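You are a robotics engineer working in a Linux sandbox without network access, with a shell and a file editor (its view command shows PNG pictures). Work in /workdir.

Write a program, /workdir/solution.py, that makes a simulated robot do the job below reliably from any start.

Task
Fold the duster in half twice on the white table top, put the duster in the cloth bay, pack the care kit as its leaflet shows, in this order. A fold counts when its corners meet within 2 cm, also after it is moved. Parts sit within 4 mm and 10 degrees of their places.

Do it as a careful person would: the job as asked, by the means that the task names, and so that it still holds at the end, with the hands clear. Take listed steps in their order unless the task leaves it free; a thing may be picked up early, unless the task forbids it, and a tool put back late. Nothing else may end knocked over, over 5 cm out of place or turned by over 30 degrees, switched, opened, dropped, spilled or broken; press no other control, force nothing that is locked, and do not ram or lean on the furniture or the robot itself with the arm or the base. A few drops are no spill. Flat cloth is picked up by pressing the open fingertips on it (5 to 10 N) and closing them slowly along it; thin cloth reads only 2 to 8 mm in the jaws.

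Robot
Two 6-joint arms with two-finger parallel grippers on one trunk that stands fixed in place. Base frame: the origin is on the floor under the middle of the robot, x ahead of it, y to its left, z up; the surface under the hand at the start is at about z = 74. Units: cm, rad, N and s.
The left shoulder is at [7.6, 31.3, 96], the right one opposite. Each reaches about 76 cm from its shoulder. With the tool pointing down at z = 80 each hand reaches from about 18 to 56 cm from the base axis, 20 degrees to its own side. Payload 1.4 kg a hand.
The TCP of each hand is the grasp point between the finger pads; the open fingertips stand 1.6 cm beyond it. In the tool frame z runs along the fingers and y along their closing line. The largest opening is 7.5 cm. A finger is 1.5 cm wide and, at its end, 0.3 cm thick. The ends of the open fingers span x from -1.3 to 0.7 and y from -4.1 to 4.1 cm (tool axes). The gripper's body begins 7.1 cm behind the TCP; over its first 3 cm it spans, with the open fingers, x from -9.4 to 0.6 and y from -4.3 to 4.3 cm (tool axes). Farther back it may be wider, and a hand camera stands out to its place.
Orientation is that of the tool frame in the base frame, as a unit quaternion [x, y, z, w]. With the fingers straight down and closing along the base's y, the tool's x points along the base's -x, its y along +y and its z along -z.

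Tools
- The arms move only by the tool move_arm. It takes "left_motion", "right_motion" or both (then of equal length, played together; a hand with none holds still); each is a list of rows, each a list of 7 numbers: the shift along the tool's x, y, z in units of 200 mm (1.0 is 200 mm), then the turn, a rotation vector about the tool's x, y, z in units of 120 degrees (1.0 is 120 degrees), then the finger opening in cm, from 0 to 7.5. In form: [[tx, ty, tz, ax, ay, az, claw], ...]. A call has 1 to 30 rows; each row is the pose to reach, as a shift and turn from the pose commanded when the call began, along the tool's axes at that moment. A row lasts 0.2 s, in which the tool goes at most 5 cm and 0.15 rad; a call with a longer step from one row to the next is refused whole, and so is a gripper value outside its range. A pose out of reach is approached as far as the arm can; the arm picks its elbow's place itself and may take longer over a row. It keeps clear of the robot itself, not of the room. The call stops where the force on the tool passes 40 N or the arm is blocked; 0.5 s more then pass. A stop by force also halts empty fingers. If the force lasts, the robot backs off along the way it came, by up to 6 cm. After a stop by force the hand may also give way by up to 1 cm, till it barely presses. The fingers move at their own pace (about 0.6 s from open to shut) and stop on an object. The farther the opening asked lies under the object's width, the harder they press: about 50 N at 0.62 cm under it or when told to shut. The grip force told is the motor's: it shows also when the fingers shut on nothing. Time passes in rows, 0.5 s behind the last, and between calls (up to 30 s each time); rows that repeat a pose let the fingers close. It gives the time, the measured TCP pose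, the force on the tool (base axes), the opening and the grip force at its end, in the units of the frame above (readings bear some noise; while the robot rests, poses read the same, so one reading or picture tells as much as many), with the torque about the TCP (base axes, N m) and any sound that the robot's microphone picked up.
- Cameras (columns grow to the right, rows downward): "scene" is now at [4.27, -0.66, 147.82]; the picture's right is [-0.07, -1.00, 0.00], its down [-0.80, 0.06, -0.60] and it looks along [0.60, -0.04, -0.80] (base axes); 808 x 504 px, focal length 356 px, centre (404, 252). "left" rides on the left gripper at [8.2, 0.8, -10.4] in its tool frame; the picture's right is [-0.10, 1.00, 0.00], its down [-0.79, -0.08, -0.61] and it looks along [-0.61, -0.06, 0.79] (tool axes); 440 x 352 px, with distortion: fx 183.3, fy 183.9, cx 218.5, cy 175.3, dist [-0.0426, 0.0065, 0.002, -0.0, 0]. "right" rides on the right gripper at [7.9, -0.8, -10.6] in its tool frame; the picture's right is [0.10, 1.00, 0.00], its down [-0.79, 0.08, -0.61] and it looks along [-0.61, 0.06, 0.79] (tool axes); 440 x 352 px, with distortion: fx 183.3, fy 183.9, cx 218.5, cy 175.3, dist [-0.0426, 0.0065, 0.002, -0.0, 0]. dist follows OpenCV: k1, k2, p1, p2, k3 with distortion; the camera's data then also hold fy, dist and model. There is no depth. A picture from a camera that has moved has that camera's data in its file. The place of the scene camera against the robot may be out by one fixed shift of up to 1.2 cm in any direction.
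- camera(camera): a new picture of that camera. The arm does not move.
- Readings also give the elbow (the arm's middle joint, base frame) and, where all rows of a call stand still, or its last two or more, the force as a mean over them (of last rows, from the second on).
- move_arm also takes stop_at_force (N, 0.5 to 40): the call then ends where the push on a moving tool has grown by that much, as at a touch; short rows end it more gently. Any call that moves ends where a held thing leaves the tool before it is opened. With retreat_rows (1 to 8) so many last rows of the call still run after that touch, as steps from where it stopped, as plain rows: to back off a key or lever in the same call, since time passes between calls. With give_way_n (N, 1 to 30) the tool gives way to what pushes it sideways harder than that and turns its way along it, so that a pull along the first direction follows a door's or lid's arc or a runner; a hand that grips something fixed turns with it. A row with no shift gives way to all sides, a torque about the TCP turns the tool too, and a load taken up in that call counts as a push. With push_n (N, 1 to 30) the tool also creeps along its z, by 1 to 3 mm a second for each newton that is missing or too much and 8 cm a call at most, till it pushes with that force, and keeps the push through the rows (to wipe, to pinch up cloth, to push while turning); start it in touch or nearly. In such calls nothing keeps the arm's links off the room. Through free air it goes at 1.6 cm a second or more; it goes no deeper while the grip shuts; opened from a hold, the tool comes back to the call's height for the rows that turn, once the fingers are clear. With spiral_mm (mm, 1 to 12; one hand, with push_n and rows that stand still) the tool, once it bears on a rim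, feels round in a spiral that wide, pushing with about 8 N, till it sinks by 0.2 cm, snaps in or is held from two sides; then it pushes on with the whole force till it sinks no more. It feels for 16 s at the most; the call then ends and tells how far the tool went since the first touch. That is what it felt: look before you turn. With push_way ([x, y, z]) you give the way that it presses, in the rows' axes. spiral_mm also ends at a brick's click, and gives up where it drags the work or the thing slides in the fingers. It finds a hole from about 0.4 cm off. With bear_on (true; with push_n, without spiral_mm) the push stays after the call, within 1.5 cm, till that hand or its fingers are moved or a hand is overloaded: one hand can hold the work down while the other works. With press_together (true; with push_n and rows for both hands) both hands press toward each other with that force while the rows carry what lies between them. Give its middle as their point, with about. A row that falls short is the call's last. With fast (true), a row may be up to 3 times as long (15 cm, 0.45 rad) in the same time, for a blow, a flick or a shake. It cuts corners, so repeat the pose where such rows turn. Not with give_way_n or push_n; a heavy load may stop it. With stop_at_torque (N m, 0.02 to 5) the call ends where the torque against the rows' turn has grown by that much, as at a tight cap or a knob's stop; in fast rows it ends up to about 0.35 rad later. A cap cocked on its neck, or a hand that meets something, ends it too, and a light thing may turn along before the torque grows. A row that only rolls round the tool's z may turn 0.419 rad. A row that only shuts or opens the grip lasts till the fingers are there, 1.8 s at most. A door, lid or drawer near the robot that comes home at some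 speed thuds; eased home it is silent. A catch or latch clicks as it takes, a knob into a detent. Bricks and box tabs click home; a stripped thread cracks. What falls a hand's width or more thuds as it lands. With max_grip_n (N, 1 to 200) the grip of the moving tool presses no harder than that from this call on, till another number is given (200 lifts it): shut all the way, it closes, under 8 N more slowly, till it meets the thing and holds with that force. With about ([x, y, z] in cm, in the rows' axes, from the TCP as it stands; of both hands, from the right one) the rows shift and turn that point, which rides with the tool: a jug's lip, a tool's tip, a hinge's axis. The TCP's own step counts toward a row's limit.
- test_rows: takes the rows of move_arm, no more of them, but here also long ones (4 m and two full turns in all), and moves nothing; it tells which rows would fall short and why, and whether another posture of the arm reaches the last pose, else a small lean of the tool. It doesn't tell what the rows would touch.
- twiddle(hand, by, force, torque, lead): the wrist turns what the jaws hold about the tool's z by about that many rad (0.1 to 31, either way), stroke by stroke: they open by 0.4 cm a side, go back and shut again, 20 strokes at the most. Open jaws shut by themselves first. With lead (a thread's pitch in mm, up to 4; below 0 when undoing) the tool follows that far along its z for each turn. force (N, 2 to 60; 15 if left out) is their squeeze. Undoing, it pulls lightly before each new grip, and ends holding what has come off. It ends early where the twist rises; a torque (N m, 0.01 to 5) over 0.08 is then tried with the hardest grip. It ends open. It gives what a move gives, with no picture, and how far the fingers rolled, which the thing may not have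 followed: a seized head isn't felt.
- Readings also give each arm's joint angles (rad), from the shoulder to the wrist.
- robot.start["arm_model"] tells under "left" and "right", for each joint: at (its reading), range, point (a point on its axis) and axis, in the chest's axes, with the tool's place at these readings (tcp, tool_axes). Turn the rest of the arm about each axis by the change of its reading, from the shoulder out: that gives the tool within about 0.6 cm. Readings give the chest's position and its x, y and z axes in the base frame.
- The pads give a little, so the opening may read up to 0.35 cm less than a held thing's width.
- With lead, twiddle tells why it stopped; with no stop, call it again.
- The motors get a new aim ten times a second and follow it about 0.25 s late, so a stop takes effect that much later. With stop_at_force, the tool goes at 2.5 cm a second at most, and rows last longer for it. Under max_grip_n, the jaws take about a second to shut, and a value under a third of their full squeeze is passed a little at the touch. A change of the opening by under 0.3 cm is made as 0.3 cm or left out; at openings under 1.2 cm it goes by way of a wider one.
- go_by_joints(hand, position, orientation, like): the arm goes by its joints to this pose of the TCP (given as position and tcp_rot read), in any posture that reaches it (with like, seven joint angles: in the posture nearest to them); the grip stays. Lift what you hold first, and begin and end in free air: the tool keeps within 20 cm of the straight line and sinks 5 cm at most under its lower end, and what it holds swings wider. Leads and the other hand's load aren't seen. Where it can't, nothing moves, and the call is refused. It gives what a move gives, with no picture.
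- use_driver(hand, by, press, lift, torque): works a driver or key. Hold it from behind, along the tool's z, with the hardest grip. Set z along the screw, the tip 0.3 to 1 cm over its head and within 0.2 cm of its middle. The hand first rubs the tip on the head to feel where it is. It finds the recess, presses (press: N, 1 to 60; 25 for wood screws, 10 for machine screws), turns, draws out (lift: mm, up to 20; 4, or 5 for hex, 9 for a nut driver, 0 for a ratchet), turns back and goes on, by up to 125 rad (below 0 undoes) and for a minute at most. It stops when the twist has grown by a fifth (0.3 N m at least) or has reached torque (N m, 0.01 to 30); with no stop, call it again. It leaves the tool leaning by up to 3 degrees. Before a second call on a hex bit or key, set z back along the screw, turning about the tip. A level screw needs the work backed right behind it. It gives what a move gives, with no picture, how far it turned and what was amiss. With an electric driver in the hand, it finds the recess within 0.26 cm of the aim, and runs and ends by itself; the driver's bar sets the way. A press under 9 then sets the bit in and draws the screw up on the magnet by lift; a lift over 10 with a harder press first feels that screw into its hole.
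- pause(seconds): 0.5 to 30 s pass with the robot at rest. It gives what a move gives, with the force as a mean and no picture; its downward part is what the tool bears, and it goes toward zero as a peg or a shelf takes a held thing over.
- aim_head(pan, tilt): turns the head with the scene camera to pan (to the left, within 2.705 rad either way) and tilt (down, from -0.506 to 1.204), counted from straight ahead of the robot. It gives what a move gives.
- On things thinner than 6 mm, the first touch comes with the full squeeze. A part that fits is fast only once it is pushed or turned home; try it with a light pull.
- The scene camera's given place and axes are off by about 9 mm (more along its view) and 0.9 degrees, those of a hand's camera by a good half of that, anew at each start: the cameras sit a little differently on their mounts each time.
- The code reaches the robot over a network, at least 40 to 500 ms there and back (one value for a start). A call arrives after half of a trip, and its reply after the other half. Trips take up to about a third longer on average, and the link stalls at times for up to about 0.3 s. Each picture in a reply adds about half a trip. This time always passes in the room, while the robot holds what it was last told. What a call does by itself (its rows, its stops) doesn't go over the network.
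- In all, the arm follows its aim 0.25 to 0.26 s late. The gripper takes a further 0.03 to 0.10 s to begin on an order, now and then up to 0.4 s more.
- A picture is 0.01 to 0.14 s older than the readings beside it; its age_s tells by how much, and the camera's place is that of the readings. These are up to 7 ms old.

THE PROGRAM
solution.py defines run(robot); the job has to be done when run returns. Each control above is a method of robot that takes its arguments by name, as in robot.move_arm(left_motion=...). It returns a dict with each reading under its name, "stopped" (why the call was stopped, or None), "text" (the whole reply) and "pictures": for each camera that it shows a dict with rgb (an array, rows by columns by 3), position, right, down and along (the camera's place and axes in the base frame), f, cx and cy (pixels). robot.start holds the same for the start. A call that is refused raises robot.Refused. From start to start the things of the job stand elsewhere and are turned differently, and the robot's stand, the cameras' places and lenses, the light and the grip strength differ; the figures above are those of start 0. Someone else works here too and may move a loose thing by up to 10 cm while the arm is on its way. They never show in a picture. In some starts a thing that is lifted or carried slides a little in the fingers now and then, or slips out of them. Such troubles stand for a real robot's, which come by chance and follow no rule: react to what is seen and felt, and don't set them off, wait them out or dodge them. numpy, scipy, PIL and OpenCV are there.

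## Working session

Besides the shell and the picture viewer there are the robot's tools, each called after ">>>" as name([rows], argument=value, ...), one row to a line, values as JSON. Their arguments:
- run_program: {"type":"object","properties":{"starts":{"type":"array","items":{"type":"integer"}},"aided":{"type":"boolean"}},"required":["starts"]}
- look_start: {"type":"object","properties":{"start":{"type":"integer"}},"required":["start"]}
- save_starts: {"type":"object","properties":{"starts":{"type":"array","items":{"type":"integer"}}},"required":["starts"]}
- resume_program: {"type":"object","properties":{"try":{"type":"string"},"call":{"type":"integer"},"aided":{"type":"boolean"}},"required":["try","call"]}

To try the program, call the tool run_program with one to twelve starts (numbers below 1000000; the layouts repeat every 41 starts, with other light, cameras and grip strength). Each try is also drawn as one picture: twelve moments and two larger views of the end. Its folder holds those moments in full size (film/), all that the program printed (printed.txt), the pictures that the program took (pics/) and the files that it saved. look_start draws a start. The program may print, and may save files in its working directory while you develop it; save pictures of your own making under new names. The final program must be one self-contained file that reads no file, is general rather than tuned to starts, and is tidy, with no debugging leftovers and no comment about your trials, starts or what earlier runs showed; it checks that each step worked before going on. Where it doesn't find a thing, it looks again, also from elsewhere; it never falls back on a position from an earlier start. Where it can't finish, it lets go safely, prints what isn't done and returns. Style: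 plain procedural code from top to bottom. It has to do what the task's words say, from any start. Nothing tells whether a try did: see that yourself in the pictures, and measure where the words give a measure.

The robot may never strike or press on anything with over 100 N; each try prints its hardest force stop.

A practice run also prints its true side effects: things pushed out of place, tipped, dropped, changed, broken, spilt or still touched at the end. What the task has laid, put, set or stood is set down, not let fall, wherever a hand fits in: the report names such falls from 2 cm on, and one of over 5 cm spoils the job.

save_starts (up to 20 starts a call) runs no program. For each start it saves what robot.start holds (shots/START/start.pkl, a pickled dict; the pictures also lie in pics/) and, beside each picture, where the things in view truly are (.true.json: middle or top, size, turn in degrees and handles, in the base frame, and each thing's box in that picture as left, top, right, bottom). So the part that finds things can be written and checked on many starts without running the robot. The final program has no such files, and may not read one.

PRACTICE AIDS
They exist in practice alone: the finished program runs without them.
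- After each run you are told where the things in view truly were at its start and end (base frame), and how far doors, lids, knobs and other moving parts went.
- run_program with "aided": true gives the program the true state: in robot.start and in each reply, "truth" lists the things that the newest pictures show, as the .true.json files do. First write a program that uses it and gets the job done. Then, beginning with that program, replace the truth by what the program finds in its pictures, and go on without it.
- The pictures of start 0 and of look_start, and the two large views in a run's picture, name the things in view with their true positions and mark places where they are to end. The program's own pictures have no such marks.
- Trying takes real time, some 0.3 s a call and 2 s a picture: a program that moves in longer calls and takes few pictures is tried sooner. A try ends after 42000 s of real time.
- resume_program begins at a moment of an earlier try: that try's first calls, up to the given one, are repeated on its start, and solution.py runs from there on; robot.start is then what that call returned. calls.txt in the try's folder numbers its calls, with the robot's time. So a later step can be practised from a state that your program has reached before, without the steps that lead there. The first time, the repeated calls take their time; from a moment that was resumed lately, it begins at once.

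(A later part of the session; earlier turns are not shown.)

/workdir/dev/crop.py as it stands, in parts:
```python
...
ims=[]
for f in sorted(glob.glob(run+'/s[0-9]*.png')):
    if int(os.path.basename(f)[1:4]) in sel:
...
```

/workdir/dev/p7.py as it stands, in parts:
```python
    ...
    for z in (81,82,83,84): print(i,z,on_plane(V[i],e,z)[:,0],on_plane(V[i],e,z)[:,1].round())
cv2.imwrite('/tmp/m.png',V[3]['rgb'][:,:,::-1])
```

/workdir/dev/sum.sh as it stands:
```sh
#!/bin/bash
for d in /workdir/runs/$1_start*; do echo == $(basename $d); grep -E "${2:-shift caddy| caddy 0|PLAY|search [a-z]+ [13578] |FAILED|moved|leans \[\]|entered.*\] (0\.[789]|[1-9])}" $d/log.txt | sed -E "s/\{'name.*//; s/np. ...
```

>>> run_program(starts=[0,3,5,8,12,20,21,9], aided=true)

```text
start 0: the program ran to its end; ended at 450 s after 271 calls; force stops 0; side effects: none; picture: runs/026_start0/film.png
truly, at the start (base frame, cm): duster middle [44.5, -1.4, 76.1], its own corners [[39.5, -3.5, 74.1], [48.4, -9.6, 74.1], [40.3, -5.3, 78.1], [39.2, 10.0, 74.1]], 23% lying open; white table top top [56.0, -2.0, 74.0], turned -90.0 degrees; cloth bay top [49.5, -34.5, 74.4], turned -90.0 degrees; worktop oil bottle middle [46.2, 33.6, 79.6], turned 90.0 degrees; green beeswax tin middle [58.2, 34.9, 76.3], turned -35.0 degrees; touch up pot middle [26.5, 37.8, 76.9], turned 155.0 degrees; cork block middle [39.4, 33.2, 77.7], turned 136.0 degrees; brown filler stick middle [29.1, 11.7, 77.0], turned -33.0 degrees; white filler stick middle [59.6, 14.7, 77.0], turned 73.0 degrees; black filler stick middle [40.8, 16.8, 77.0], turned -26.0 degrees; yellow filler stick middle [50.0, 24.0, 77.0], turned 122.0 degrees; care kit caddy middle [43.1, -34.5, 75.7], turned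 -90.0 degrees; folded shorts middle [41.0, 78.8, 76.4], turned -89.0 degrees; folded shorts middle [40.4, 78.0, 74.8], turned -91.0 degrees
truly, at the end (base frame, cm): duster middle [43.7, -1.5, 74.8], its own corners [[50.2, -14.0, 74.4], [36.6, -11.3, 75.2], [26.5, 7.0, 74.4], [48.1, 12.3, 76.0]], 61% lying open; white table top top [56.0, -2.0, 74.0], turned -90.0 degrees; cloth bay top [49.5, -34.5, 74.4], turned -90.0 degrees; worktop oil bottle middle [46.2, 33.6, 79.6], turned 90.0 degrees; green beeswax tin middle [58.2, 34.9, 76.3], turned -35.0 degrees; touch up pot middle [26.5, 37.8, 76.9], turned 155.0 degrees; cork block middle [39.4, 33.2, 77.7], turned 136.0 degrees; brown filler stick middle [33.9, 42.6, 77.0], turned 26.0 degrees; white filler stick middle [35.6, 50.5, 77.0], turned 125.0 degrees; black filler stick middle [41.6, 44.6, 77.0], turned 23.0 degrees; yellow filler stick middle [27.6, 48.6, 77.0], turned 132.0 degrees; care kit caddy middle [43.1, -34.5, 75.7], turned -90.0 degrees; folded shorts middle [41.0, 78.8, 76.4], turned -89.0 degrees; folded shorts middle [40.4, 78.0, 74.8], turned -91.0 degrees

start 3: the program ran to its end; ended at 448 s after 308 calls; force stops 0; side effects: none; picture: runs/026_start3/film.png
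truly, at the start (base frame, cm): duster middle [41.4, -12.6, 76.3], its own corners [[35.3, -12.5, 74.1], [38.0, -22.5, 74.1], [36.0, -12.8, 78.3], [43.4, -1.0, 74.1]], 23% lying open; white table top top [51.0, -12.0, 74.0], turned -90.0 degrees; cloth bay top [44.5, -44.5, 74.4], turned -90.0 degrees; worktop oil bottle middle [43.5, 22.1, 79.6], turned 58.0 degrees; green beeswax tin middle [58.4, 14.6, 76.3], turned -46.0 degrees; touch up pot middle [21.3, 33.6, 76.9], turned 46.0 degrees; cork block middle [27.5, 25.6, 77.7], turned -114.0 degrees; brown filler stick middle [71.5, 26.5, 77.0], turned 82.0 degrees; white filler stick middle [46.7, 13.8, 77.0], turned -99.0 degrees; black filler stick middle [62.8, 26.2, 77.0], turned 148.0 degrees; yellow filler stick middle [29.0, 3.0, 77.0], turned -102.0 degrees; folded shorts middle [36.0, 68.8, 76.4], turned -89.0 degrees; folded shorts middle [35.4, 67.9, 74.8], turned -91.0 degrees; care kit caddy middle [38.1, -44.5, 75.7], turned -90.0 degrees
truly, at the end (base frame, cm): duster middle [37.1, -3.1, 74.6], its own corners [[29.4, -17.3, 74.7], [35.0, 7.5, 74.2], [32.2, 11.9, 74.5], [30.6, -17.1, 74.1]], 42% lying open; white table top top [51.0, -12.0, 74.0], turned -90.0 degrees; cloth bay top [44.5, -44.5, 74.4], turned -90.0 degrees; worktop oil bottle middle [34.8, 34.2, 79.6], turned 78.0 degrees; green beeswax tin middle [45.9, 26.2, 76.3], turned -20.0 degrees; touch up pot middle [21.3, 33.6, 76.9], turned 46.0 degrees; cork block middle [27.5, 25.6, 77.7], turned -114.0 degrees; brown filler stick middle [71.5, 26.5, 77.0], turned 82.0 degrees; white filler stick middle [26.9, 40.4, 77.0], turned -64.0 degrees; black filler stick middle [62.8, 26.2, 77.0], turned 148.0 degrees; yellow filler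 stick middle [36.8, 24.3, 77.0], turned -100.0 degrees; care kit caddy middle [38.1, -44.5, 75.7], turned -90.0 degrees; folded shorts middle [36.0, 68.8, 76.4], turned -89.0 degrees; folded shorts middle [35.4, 67.9, 74.8], turned -91.0 degrees

start 5: the program ran to its end; ended at 332 s after 210 calls; force stops 0; side effects: none; picture: runs/026_start5/film.png
truly, at the start (base frame, cm): duster middle [45.0, -14.4, 76.0], its own corners [[39.8, -17.1, 74.1], [48.6, -24.8, 74.1], [41.0, -18.5, 78.3], [42.2, -1.1, 74.1]], 21% lying open; white table top top [56.0, -12.0, 74.0], turned -90.0 degrees; cloth bay top [49.5, -44.5, 74.4], turned -90.0 degrees; worktop oil bottle middle [34.1, 28.6, 79.6], turned 174.0 degrees; green beeswax tin middle [67.2, 16.9, 76.3], turned 47.0 degrees; touch up pot middle [44.4, 13.7, 76.9], turned -108.0 degrees; cork block middle [65.6, 33.7, 77.7], turned 153.0 degrees; brown filler stick middle [40.1, 34.7, 77.0], turned 42.0 degrees; white filler stick middle [31.9, 22.8, 77.0], turned -10.0 degrees; black filler stick middle [41.8, 21.8, 77.0], turned 137.0 degrees; yellow filler stick middle [38.3, 16.8, 77.0], turned 135.0 degrees; folded shorts middle [41.0, 68.8, 76.4], turned -89.0 degrees; folded shorts middle [40.4, 67.9, 74.8], turned -91.0 degrees; care kit caddy middle [43.1, -44.5, 75.7], turned -90.0 degrees
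truly, at the end (base frame, cm): duster middle [47.5, -13.8, 74.8], its own corners [[34.0, -28.0, 74.1], [51.4, -19.4, 76.4], [57.4, 4.4, 74.7], [53.2, -22.0, 76.3]], 44% lying open; white table top top [56.0, -12.0, 74.0], turned -90.0 degrees; cloth bay top [49.5, -44.5, 74.4], turned -90.0 degrees; worktop oil bottle middle [34.1, 28.6, 79.6], turned 174.0 degrees; green beeswax tin middle [67.2, 16.9, 76.3], turned 47.0 degrees; touch up pot middle [47.7, 30.1, 76.9], turned -82.0 degrees; cork block middle [65.6, 33.7, 77.7], turned 153.0 degrees; brown filler stick middle [40.1, 34.7, 77.0], turned 42.0 degrees; white filler stick middle [31.9, 22.8, 77.0], turned -10.0 degrees; black filler stick middle [41.8, 21.8, 77.0], turned 137.0 degrees; yellow filler stick middle [31.9, 38.3, 77.0], turned -162.0 degrees; care kit caddy middle [43.1, -44.5, 75.7], turned -90.0 degrees; folded shorts middle [41.0, 68.8, 76.4], turned -89.0 degrees; folded shorts middle [40.4, 67.9, 74.8], turned -91.0 degrees

start 8: the program ran to its end; ended at 319 s after 240 calls; force stops 0; side effects: none; picture: runs/026_start8/film.png
truly, at the start (base frame, cm): duster middle [49.2, -6.9, 76.0], its own corners [[43.6, -7.7, 74.1], [49.0, -16.7, 74.1], [43.5, -7.3, 77.0], [49.8, 6.1, 76.7]], 24% lying open; white table top top [61.0, -12.0, 74.0], turned -90.0 degrees; cloth bay top [54.5, -44.5, 74.4], turned -90.0 degrees; worktop oil bottle middle [38.6, 16.2, 79.6], turned -123.0 degrees; green beeswax tin middle [58.3, 25.1, 76.3], turned 49.0 degrees; touch up pot middle [33.4, 23.2, 76.9], turned -145.0 degrees; cork block middle [40.4, 6.5, 77.7], turned -30.0 degrees; brown filler stick middle [63.8, 35.4, 77.0], turned 155.0 degrees; white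 filler stick middle [55.9, 15.3, 77.0], turned -65.0 degrees; black filler stick middle [48.6, 5.5, 77.0], turned 94.0 degrees; yellow filler stick middle [29.7, 16.7, 77.0], turned -40.0 degrees; care kit caddy middle [48.1, -44.5, 75.7], turned -90.0 degrees; folded shorts middle [46.0, 68.8, 76.4], turned -89.0 degrees; folded shorts middle [45.4, 67.9, 74.8], turned -91.0 degrees
truly, at the end (base frame, cm): duster middle [48.3, -2.6, 75.0], its own corners [[57.5, 15.0, 74.4], [44.2, -6.0, 74.1], [38.5, -15.9, 74.1], [41.0, -2.5, 74.1]], 39% lying open; white table top top [61.0, -12.0, 74.0], turned -90.0 degrees; cloth bay top [54.5, -44.5, 74.4], turned -90.0 degrees; worktop oil bottle middle [38.5, 33.1, 79.6], turned -94.0 degrees; green beeswax tin middle [58.3, 25.1, 76.3], turned 49.0 degrees; touch up pot middle [33.4, 23.2, 76.9], turned -145.0 degrees; cork block middle [46.3, 25.0, 77.7], turned -8.0 degrees; brown filler stick middle [63.8, 35.4, 77.0], turned 155.0 degrees; white filler stick middle [48.3, 33.0, 77.0], turned -86.0 degrees; black filler stick middle [44.5, 41.0, 77.0], turned 106.0 degrees; yellow filler stick middle [32.7, 41.1, 77.0], turned 22.0 degrees; care kit caddy middle [48.1, -44.5, 75.7], turned -90.0 degrees; folded shorts middle [46.0, 68.8, 76.4], turned -89.0 degrees; folded shorts middle [45.4, 67.9, 74.8], turned -91.0 degrees

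start 12: the program ran to its end; ended at 527 s after 280 calls; force stops 0; side effects: none; picture: runs/026_start12/film.png
truly, at the start (base frame, cm): duster middle [42.4, -13.5, 76.0], its own corners [[37.6, -16.2, 74.3], [45.8, -22.8, 74.1], [36.9, -16.3, 74.4], [36.5, -2.3, 74.1]], 23% lying open; white table top top [51.0, -17.0, 74.0], turned -90.0 degrees; cloth bay top [44.5, -49.5, 74.4], turned -90.0 degrees; worktop oil bottle middle [61.1, 29.4, 79.6], turned -97.0 degrees; green beeswax tin middle [41.2, 16.0, 76.3], turned 34.0 degrees; touch up pot middle [28.5, 17.6, 76.9], turned 148.0 degrees; cork block middle [29.4, -2.3, 77.7], turned 172.0 degrees; brown filler stick middle [60.0, 19.8, 77.0], turned -166.0 degrees; white filler stick middle [21.5, 10.1, 77.0], turned -27.0 degrees; black filler stick middle [53.8, 19.3, 77.0], turned -145.0 degrees; yellow filler stick middle [27.7, 22.5, 77.0], turned 180.0 degrees; care kit caddy middle [38.1, -49.5, 75.7], turned -90.0 degrees; folded shorts middle [36.0, 63.8, 76.4], turned -89.0 degrees; folded shorts middle [35.4, 62.9, 74.8], turned -91.0 degrees; care kit leaflet middle [69.9, -46.5, 87.3], turned -94.0 degrees
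truly, at the end (base frame, cm): duster middle [44.0, -0.4, 74.8], its own corners [[38.7, 11.1, 74.1], [43.6, -4.8, 74.1], [34.5, -7.0, 74.1], [50.6, 15.3, 74.4]], 43% lying open; white table top top [51.0, -17.0, 74.0], turned -90.0 degrees; cloth bay top [44.5, -49.5, 74.4], turned -90.0 degrees; worktop oil bottle middle [61.1, 29.2, 79.6], turned -97.0 degrees; green beeswax tin middle [40.7, 23.8, 76.3], turned 46.0 degrees; touch up pot middle [40.8, 35.9, 76.9], turned -157.0 degrees; cork block middle [50.5, 31.9, 77.7], turned -88.0 degrees; brown filler stick middle [60.0, 19.8, 77.0], turned -166.0 degrees; white filler stick middle [33.0, 32.0, 77.0], turned 5.0 degrees; black filler stick middle [53.8, 19.3, 77.0], turned -145.0 degrees; yellow filler stick middle [27.7, 22.5, 77.0], turned 180.0 degrees; care kit caddy middle [38.1, -49.5, 75.7], turned -90.0 degrees; folded shorts middle [36.0, 63.8, 76.4], turned -89.0 degrees; folded shorts middle [35.4, 62.9, 74.8], turned -91.0 degrees

start 20: the program ran to its end; ended at 178 s after 117 calls; force stops 0; side effects: none; picture: runs/026_start20/film.png
truly, at the start (base frame, cm): duster middle [54.4, 8.0, 75.7], its own corners [[49.6, 7.6, 74.1], [52.5, -3.2, 74.1], [48.2, 7.0, 77.4], [60.6, 20.1, 74.1]], 21% lying open; white table top top [61.0, 3.0, 74.0], turned -90.0 degrees; cloth bay top [54.5, -29.5, 74.4], turned -90.0 degrees; worktop oil bottle middle [39.0, 12.4, 79.6], turned -104.0 degrees; green beeswax tin middle [64.7, 41.0, 76.3], turned 85.0 degrees; touch up pot middle [39.3, 54.3, 76.9], turned -44.0 degrees; cork block middle [63.7, 49.3, 77.7], turned -102.0 degrees; brown filler stick middle [52.5, 30.5, 77.0], turned 113.0 degrees; white filler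 stick middle [40.4, 30.2, 77.0], turned 128.0 degrees; black filler stick middle [50.9, 41.7, 77.0], turned 24.0 degrees; yellow filler stick middle [57.5, 37.1, 77.0], turned -99.0 degrees; care kit caddy middle [48.1, -29.5, 75.7], turned -90.0 degrees
truly, at the end (base frame, cm): duster middle [52.9, 4.4, 75.3], its own corners [[39.4, 2.2, 74.1], [50.7, -6.0, 74.0], [64.4, 13.1, 75.8], [49.1, 16.9, 75.5]], 40% lying open; white table top top [61.0, 3.0, 74.0], turned -90.0 degrees; cloth bay top [54.5, -29.5, 74.4], turned -90.0 degrees; worktop oil bottle middle [39.1, 43.3, 79.6], turned -54.0 degrees; green beeswax tin middle [64.7, 41.0, 76.3], turned 85.0 degrees; touch up pot middle [39.3, 54.3, 76.9], turned -44.0 degrees; cork block middle [63.7, 49.3, 77.7], turned -102.0 degrees; brown filler stick middle [52.5, 30.5, 77.0], turned 113.0 degrees; white filler stick middle [40.4, 30.2, 77.0], turned 128.0 degrees; black filler stick middle [50.9, 41.7, 77.0], turned 24.0 degrees; yellow filler stick middle [57.5, 37.1, 77.0], turned -99.0 degrees; care kit caddy middle [48.1, -29.5, 75.7], turned -90.0 degrees

start 21: the program ran to its end; ended at 526 s after 304 calls; force stops 0; side effects: none; picture: runs/026_start21/film.png
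truly, at the start (base frame, cm): duster middle [49.1, -17.2, 76.3], its own corners [[45.2, -20.5, 74.1], [53.9, -25.7, 74.1], [45.2, -21.4, 78.3], [41.5, -6.6, 74.1]], 22% lying open; white table top top [56.0, -17.0, 74.0], turned -90.0 degrees; cloth bay top [49.5, -49.5, 74.4], turned -90.0 degrees; worktop oil bottle middle [71.4, 22.9, 79.6], turned 135.0 degrees; green beeswax tin middle [40.9, 23.1, 76.3], turned 171.0 degrees; touch up pot middle [25.3, 14.3, 76.9], turned -159.0 degrees; cork block middle [42.9, 14.0, 77.7], turned 141.0 degrees; brown filler stick middle [51.7, -2.6, 77.0], turned 117.0 degrees; white filler stick middle [28.0, 3.3, 77.0], turned -165.0 degrees; black filler stick middle [53.1, 10.6, 77.0], turned 133.0 degrees; yellow filler stick middle [47.5, 21.4, 77.0], turned -62.0 degrees; folded shorts middle [41.0, 63.8, 76.4], turned -89.0 degrees; folded shorts middle [40.4, 62.9, 74.8], turned -91.0 degrees; care kit caddy middle [43.1, -49.5, 75.7], turned -90.0 degrees
truly, at the end (base frame, cm): duster middle [35.4, -8.5, 74.3], its own corners [[25.5, 4.3, 74.1], [32.3, -23.8, 74.3], [31.8, -23.3, 75.0], [26.5, 3.6, 74.2]], 50% lying open; white table top top [56.0, -17.0, 74.0], turned -90.0 degrees; cloth bay top [49.5, -49.5, 74.4], turned -90.0 degrees; worktop oil bottle middle [71.4, 22.9, 79.6], turned 135.0 degrees; green beeswax tin middle [40.9, 23.1, 76.3], turned 171.0 degrees; touch up pot middle [32.8, 30.6, 75.6], turned 171.0 degrees; cork block middle [51.2, 33.7, 77.7], turned -176.0 degrees; brown filler stick middle [33.0, 19.2, 77.0], turned 159.0 degrees; white filler stick middle [41.1, 35.3, 77.0], turned -82.0 degrees; black filler stick middle [27.2, 21.2, 77.0], turned 158.0 degrees; yellow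 filler stick middle [47.5, 21.4, 77.0], turned -62.0 degrees; care kit caddy middle [43.1, -49.5, 75.7], turned -90.0 degrees; folded shorts middle [41.0, 63.8, 76.4], turned -89.0 degrees; folded shorts middle [40.4, 62.9, 74.8], turned -91.0 degrees

start 9: the program ran to its end; ended at 388 s after 255 calls; force stops 0; side effects: none; picture: runs/026_start9/film.png
truly, at the start (base frame, cm): duster middle [46.4, -18.3, 76.2], its own corners [[41.6, -18.1, 74.1], [44.7, -27.9, 74.1], [39.1, -16.8, 77.1], [54.7, -7.0, 74.1]], 21% lying open; white table top top [51.0, -17.0, 74.0], turned -90.0 degrees; cloth bay top [44.5, -49.5, 74.4], turned -90.0 degrees; worktop oil bottle middle [61.0, 15.2, 79.6], turned 125.0 degrees; green beeswax tin middle [61.8, 27.5, 76.3], turned -39.0 degrees; touch up pot middle [48.6, 19.8, 76.9], turned 40.0 degrees; cork block middle [43.2, 5.3, 77.7], turned 29.0 degrees; brown filler stick middle [38.8, 16.2, 77.0], turned -14.0 degrees; white filler stick middle [54.3, 7.5, 77.0], turned 112.0 degrees; black filler stick middle [33.5, 22.1, 77.0], turned -97.0 degrees; yellow filler stick middle [37.0, -0.3, 77.0], turned 32.0 degrees; folded shorts middle [36.0, 63.8, 76.4], turned -89.0 degrees; folded shorts middle [35.4, 62.9, 74.8], turned -91.0 degrees; care kit caddy middle [38.1, -49.5, 75.7], turned -90.0 degrees; level middle [56.5, 70.0, 75.8], turned -84.0 degrees
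truly, at the end (base frame, cm): duster middle [51.1, -5.1, 75.5], its own corners [[55.2, -8.7, 74.5], [49.1, 12.3, 74.5], [52.5, -11.3, 74.1], [53.0, -23.3, 74.8]], 27% lying open; white table top top [51.0, -17.0, 74.0], turned -90.0 degrees; cloth bay top [44.5, -49.5, 74.4], turned -90.0 degrees; worktop oil bottle middle [32.3, 32.9, 79.6], turned 148.0 degrees; green beeswax tin middle [61.8, 27.5, 76.3], turned -39.0 degrees; touch up pot middle [48.6, 19.8, 76.9], turned 40.0 degrees; cork block middle [49.2, 35.0, 77.7], turned 97.0 degrees; brown filler stick middle [41.1, 29.1, 77.0], turned -1.0 degrees; white filler stick middle [40.9, 21.0, 77.0], turned 166.0 degrees; black filler stick middle [33.5, 22.1, 77.0], turned -97.0 degrees; yellow filler stick middle [27.2, 25.4, 77.0], turned 78.0 degrees; care kit caddy middle [38.1, -49.5, 75.7], turned -90.0 degrees; folded shorts middle [36.0, 63.8, 76.4], turned -89.0 degrees; folded shorts middle [35.4, 62.9, 74.8], turned -91.0 degrees
```

```bash
cd /workdir; cat > dev/tops.py <<'E'
import sys,glob,cv2,numpy as np,os,re
# tops.py NNN [regex] [size] [starts]: one row per start
run=sys.argv[1]; pat=sys.argv[2] if len(sys.argv)>2 else '_T'; H=int(sys.argv[3]) if len(sys.argv)>3 else 170
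ds=sorted(glob.glob(f'/workdir/runs/{run}_start*'),key=lambda d:int(d.split('start')[-1]))
if len(sys.argv)>4: ds=[d for d in ds if d.split('start')[-1] in sys.argv[4].split(',')]
rows=[];W=1800
for d in ds:
    cur=[]
    for f in sorted(glob.glob(d+'/s[0-9]*.png')):
        if not re.search(pat,os.path.basename(f)): continue
        im=cv2.imread(f)
        if im.shape[:2]==(352,440) and os.environ.get('CROP'): im=im[110:300,110:330]
        im=cv2.resize(im,(im.shape[1]*H//im.shape[0],H),interpolation=cv2.INTER_AREA if H<im.shape[0] else cv2.INTER_CUBIC)
        cv2.putText(im,d.split('start')[-1]+':'+os.path.basename(f)[1:-4].lstrip('0'),(2,12),0,0.42,(0,0,255),1)
        if sum(c.shape[1] for c in cur)+im.shape[1]>W: rows.append(cur);cur=[]
        cur.append(im)
    if cur:
        if rows and os.environ.get('PACK') and sum(c.shape[1] for c in rows[-1]+cur)<=W: rows[-1]+=cur
        else: rows.append(cur)
rows=[np.hstack(r) for r in rows]; W=max(r.shape[1] for r in rows)
cv2.imwrite('/tmp/m.png',np.vstack([np.pad(r,((0,0),(0,W-r.shape[1]),(0,0))) for r in rows]))
E
python3 dev/tops.py 026 '_T(?!start)' 170; grep -hE "LOST|FAILED|PLAY|zone left" runs/026_start*/log.txt | cut -c1-150 | awk '{$1="";print}' | sort | uniq -c | sort -rn | head -20
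```

```text
      8  zone left with []
      2  PLAY None ['right hand out of reach, approached as far as the arm can: row 1 (row 1: the arm would meet the other arm; short by 3.4 cm and 0
      2  PLAY None ['left hand out of reach, approached as far as the arm can: row 1 (row 1: the arm would meet the other arm; short by 1.7 cm and 0.
      1  PLAY stopped in row 7 (left hand): the held thing left the tool; the commanded pose is now the measured one []
      1  PLAY stopped in row 2 (right hand): the held thing left the tool; the commanded pose is now the measured one []
      1  PLAY stopped in row 14 (right hand): the held thing left the tool; the commanded pose is now the measured one []
      1  PLAY stopped in row 14 (left hand): the held thing left the tool; the commanded pose is now the measured one []
      1  PLAY None ['right hand out of reach, approached as far as the arm can: row 3 (row 3: the arm would meet the other arm; short by 1.3 cm and 0
      1  PLAY None ['right hand out of reach, approached as far as the arm can: row 1 (row 1: the arm would meet the other arm; short by 3.2 cm and 0
      1  PLAY None ['right hand out of reach, approached as far as the arm can: row 1 (row 1: the arm would meet the other arm; short by 2.5 cm and 0
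      1  PLAY None ['right hand out of reach, approached as far as the arm can: row 1 (row 1: the arm would meet the other arm; short by 2.3 cm and 0
      1  PLAY None ['right hand out of reach, approached as far as the arm can: row 1 (row 1: the arm would meet the other arm; short by 1.3 cm and 0
      1  PLAY None ['right hand out of reach, approached as far as the arm can: row 1 (row 1: the arm would meet the other arm; short by 0.7 cm and 0
      1  PLAY None ['left hand out of reach, approached as far as the arm can: row 3 (row 3: the arm would meet the other arm; short by 1.0 cm and 0.
      1  PLAY None ['left hand out of reach, approached as far as the arm can: row 25 (row 25: the arm would meet the other arm; short by 4.0 cm and
      1  PLAY None ['left hand out of reach, approached as far as the arm can: row 12 (row 12: the arm would meet the other arm; short by 0.3 cm and
      1  PLAY None ['left hand out of reach, approached as far as the arm can: row 1 (row 1: the arm would meet the other arm; short by 3.2 cm and 0.
      1  PLAY None ['left hand out of reach, approached as far as the arm can: row 1 (row 1: the arm would meet the other arm; short by 2.2 cm and 0.
      1  PLAY None ['left hand out of reach, approached as far as the arm can: row 1 (row 1: the arm would meet the other arm; short by 1.8 cm and 0.
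      1  PLAY None ["right hand out of reach, approached as far as the arm can: row 15 (row 15: the arm would meet the robot's body; short by 0.0 cm
```

View /tmp/m.png

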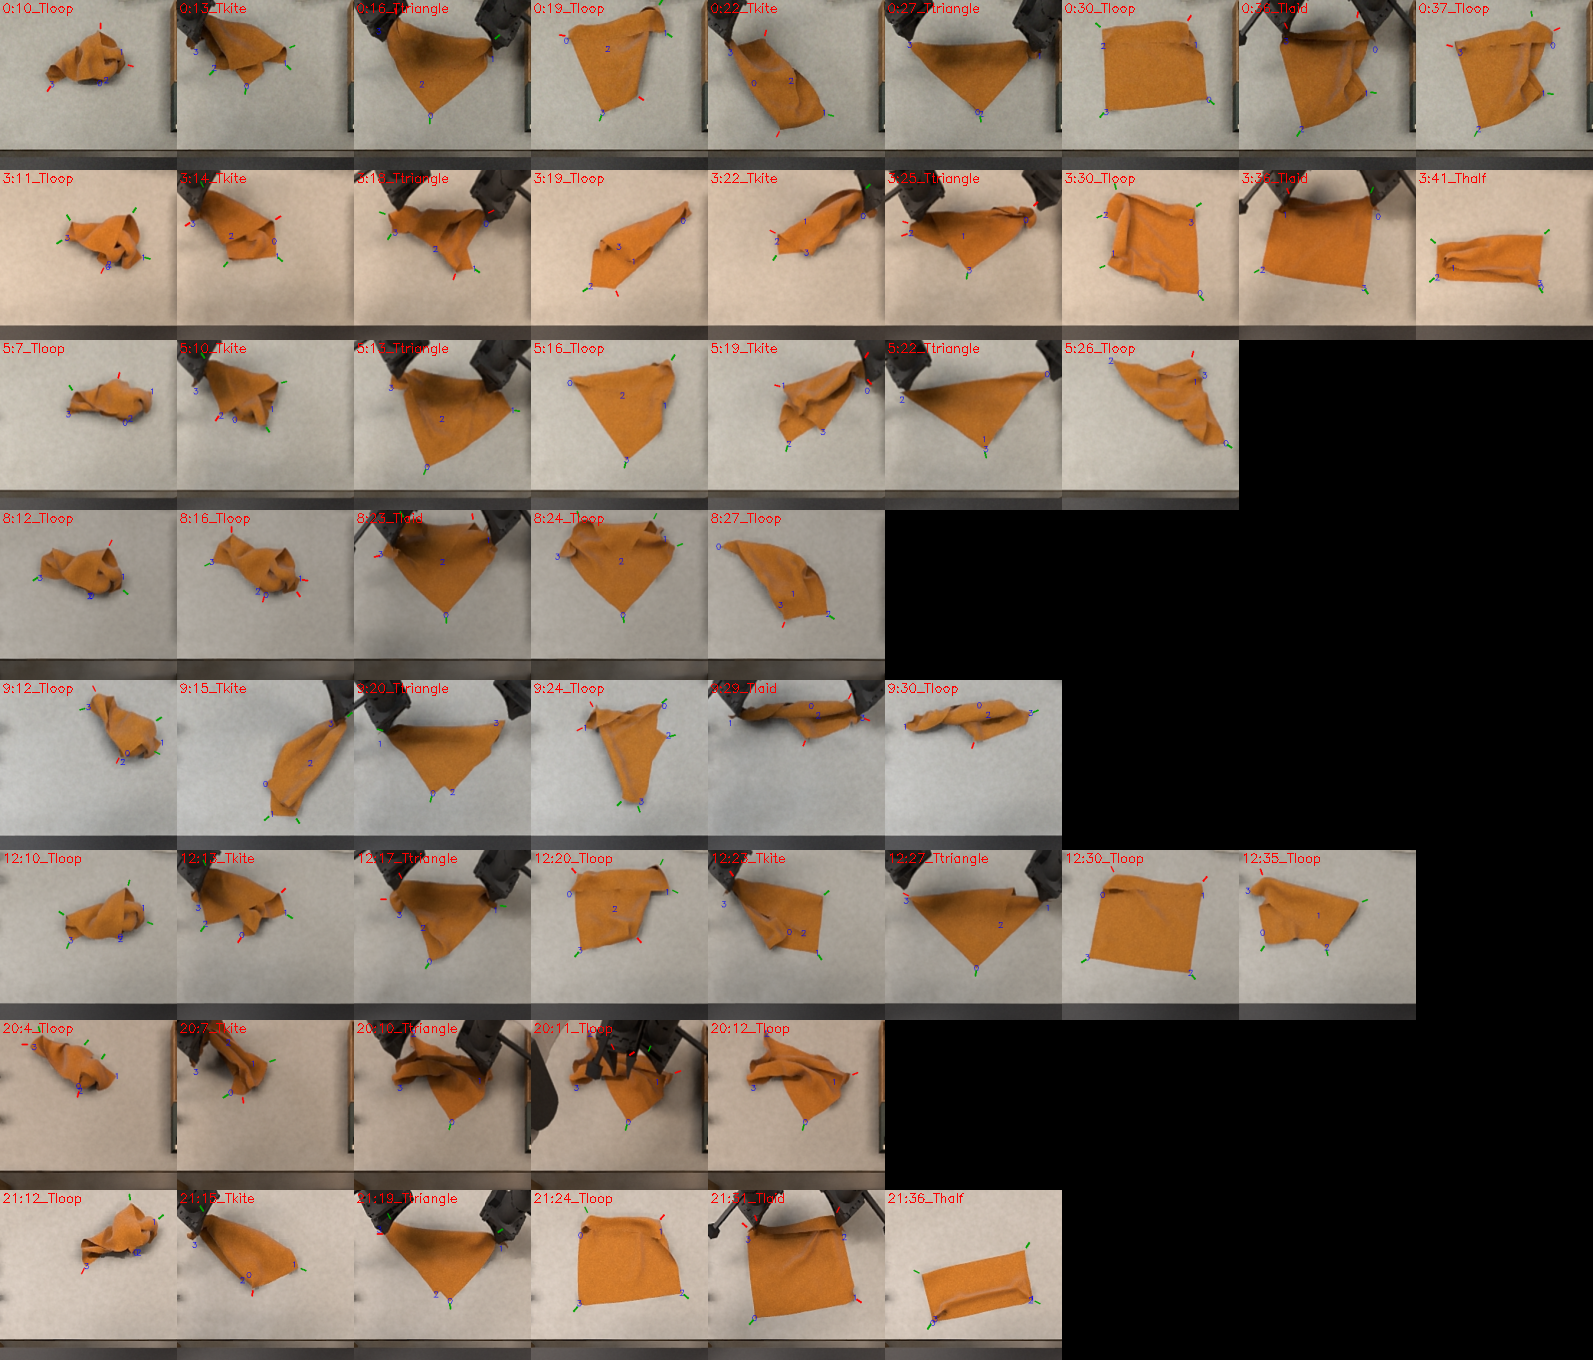

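```bash
cd /workdir; for s in 0 21 20; do d=runs/026_start$s; stat -c '%y %n' $d/s001* $d/state_clear.pkl $d/log.txt | cut -c12-19,36- | paste -sd' '; done; nproc; awk '/MARK clear/{f=1} f' runs/026_start21/log.txt | sed -E "s/np.float64//g; s/array//g; s/ aim \[[^]]*\]//; s/ T \[[^]]*\]//; s/ scene .* hand / /; s/\(\[\[.*\]\],/ /" | cut -c1-150 | grep -v stretch; CROP=1 python3 dev/tops.py 026 'held|placed|free' 150 0,3,12,21
```

```text
14:59:16 runs/026_start0/s001_Tstart.png 15:01:09 runs/026_start0/state_clear.pkl 15:16:15 runs/026_start0/log.txt
15:00:03 runs/026_start21/s001_Tstart.png 15:03:16 runs/026_start21/state_clear.pkl 15:15:26 runs/026_start21/log.txt
14:59:10 runs/026_start20/s001_Tstart.png 14:59:41 runs/026_start20/state_clear.pkl 15:05:29 runs/026_start20/log.txt
2
 294.4 MARK clear
 294.4 top 12 loop   0.22, 79.9) area 174 [10.1, 10.6, 15.8, 14.4, 4.3, 22.8]
 294.4 edges []
 303.3 corner left [41.8 -6.2] [ 0.73 -0.68] 9.00 (3, ([-0.3, -0.1]))
 316.8 pinch left p [44.66 -8.54 75.51] F [-1.3, 3.1, 7.0] gap 0.29 11.5 None
 318.2    asked [44.09 -7.91 74.  ] now [44.09 -7.69 74.42] gap 0.29
 327.9 top 15 kite   0.35, 79.4) area 312 [13.3, 15.4, 17.1, 17.8, 2.3, 28.9]
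 337.3 corner right [ 40.79 -15.61] [0.27 0.96] 0.32 (1, ([1.2, 0.5]))
 343.9 pinch right p [ 41.86 -13.4   76.  ] F [-0.4, 0.0, 8.7] gap 0.0 43.9 None
 345.3    asked [ 41.42 -13.39  74.  ] now [ 41.17 -13.71  76.23] gap 0.0
 347.1 corner right [ 41.25 -15.62] [0.31 0.95] 0.32 (1, ([2.1, 0.5]))
 355.8 pinch right p [ 42.93 -12.82  75.93] F [-0.4, 0.5, 8.1] gap 0.21 57.5 None
 357.2    asked [ 42.1  -13.06  74.  ] now [ 42.41 -13.12  75.94] gap 0.21
 373.0 top 19 triangle   0.45, 78.4) area 382 [20.7, 22.5, 24.3, 28.4, 4.4, 34.7]
 378.4 corner left [32.01 -9.33] [1.   0.03] 0.67 (0, ([-0.4,  0.3]))
 385.7    PLAY None ["left hand out of reach, approached as far as the arm can: row 13 (row 13: the arm would meet the robot's body; short by 0.0 cm a
 387.6 pinch left p [34.26 -9.89 75.41] F [-0.4, 0.3, 7.7] gap 0.0 43.8 None
 389.0    asked [34.3  -9.27 74.  ] now [33.85 -9.31 74.63] gap 0.0
 390.6 corner left [ 32.25 -10.8 ] [1.   0.04] 0.28 (0, ([-0.6,  0.2]))
 395.6    PLAY None ["left hand out of reach, approached as far as the arm can: row 9 (row 9: the arm would meet the robot's body; short by 0.0 cm and
 401.6    PLAY None ["left hand out of reach, approached as far as the arm can: row 1 (row 1: the arm would meet the robot's body; short by 0.0 cm and
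 401.6 pinch left p [ 35.39 -11.25  75.48] F [-1.0, 2.1, 3.5] gap 0.19 0.4 None
 403.6    asked [ 34.95 -10.68  74.  ] now [ 35.16 -11.01  75.73] gap 0.0
 405.4 corner left [ 31.94 -11.97] [1.   0.08] 0.29 (0, ([-0.3,  0.2]))
 412.7 pinch left p [ 34.69 -12.26  75.49] F [-0.7, 1.3, 7.7] gap 0.18 47.1 None
 414.0    asked [ 34.78 -11.73  74.  ] now [ 34.38 -11.62  74.57] gap 0.18
 435.7 top 24 loop   0.7, 77.0) area 609 [22.8, 18.5, 29.2, 19.3, 33.1, 30.8]
 435.7 edges [((1.21), ([30.7 ,  4.31]), ([ 33.99, -24.41]))]
 444.9 corner left [30.75  4.16] [ 0.78 -0.63] 0.43 (3, ([0.2, 0.3]))
 451.8 pinch left p [33.1   2.18 75.48] F [-0.7, 0.9, 7.6] gap 0.0 44.0 None
 453.2    asked [32.54  2.72 74.  ] now [32.71  2.52 76.13] gap 0.0
 454.9 corner left [29.77  4.23] [ 0.74 -0.67] 0.35 (3, ([-0.2,  0.2]))
 461.6 pinch left p [32.09  1.9  75.47] F [-0.6, 0.4, 6.9] gap 0.0 44.2 None
 462.9    asked [31.77  2.42 74.  ] now [31.64  2.32 75.74] gap 0.0
 464.3 corner left [29.19  4.7 ] [ 0.78 -0.63] 0.38 (3, ([-0.5, -0. ]))
 473.5 pinch left p [31.76  2.44 75.42] F [0.1, 1.8, 7.1] gap 0.18 44.0 None
 475.0    asked [31.4  2.9 74. ] now [31.53  2.75 75.7 ] gap 0.18
 483.6 corner right [ 31.25 -22.07] [0.63 0.78] 0.33 (2, ([-0.3, -0.3]))
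 490.3 pinch right p [ 32.95 -19.88  75.84] F [-0.1, -0.2, 7.2] gap 0.18 57.2 None
 491.7    asked [ 32.69 -20.27  74.  ] now [ 32.62 -19.96  76.86] gap 0.18
 502.6 top 31 laid   0.79, 77.9) area 691 [28.8, 17.3, 27.2, 22.5, 34.1, 34.3]
 504.9 MARK laid
 504.9 edges [((2.0), ([26.98,  4.61]), ([ 32.62, -23.25]))]
 509.5 placed   0.49, 76.9) [28.6, 0.5, 27.3, 2.7, 28.2, 27.7]
 523.5 top 36 half   0.5, 75.9) area 419 [28.9, 1.0, 27.4, 1.2, 28.3, 28.0]
 525.8 MARK half
```

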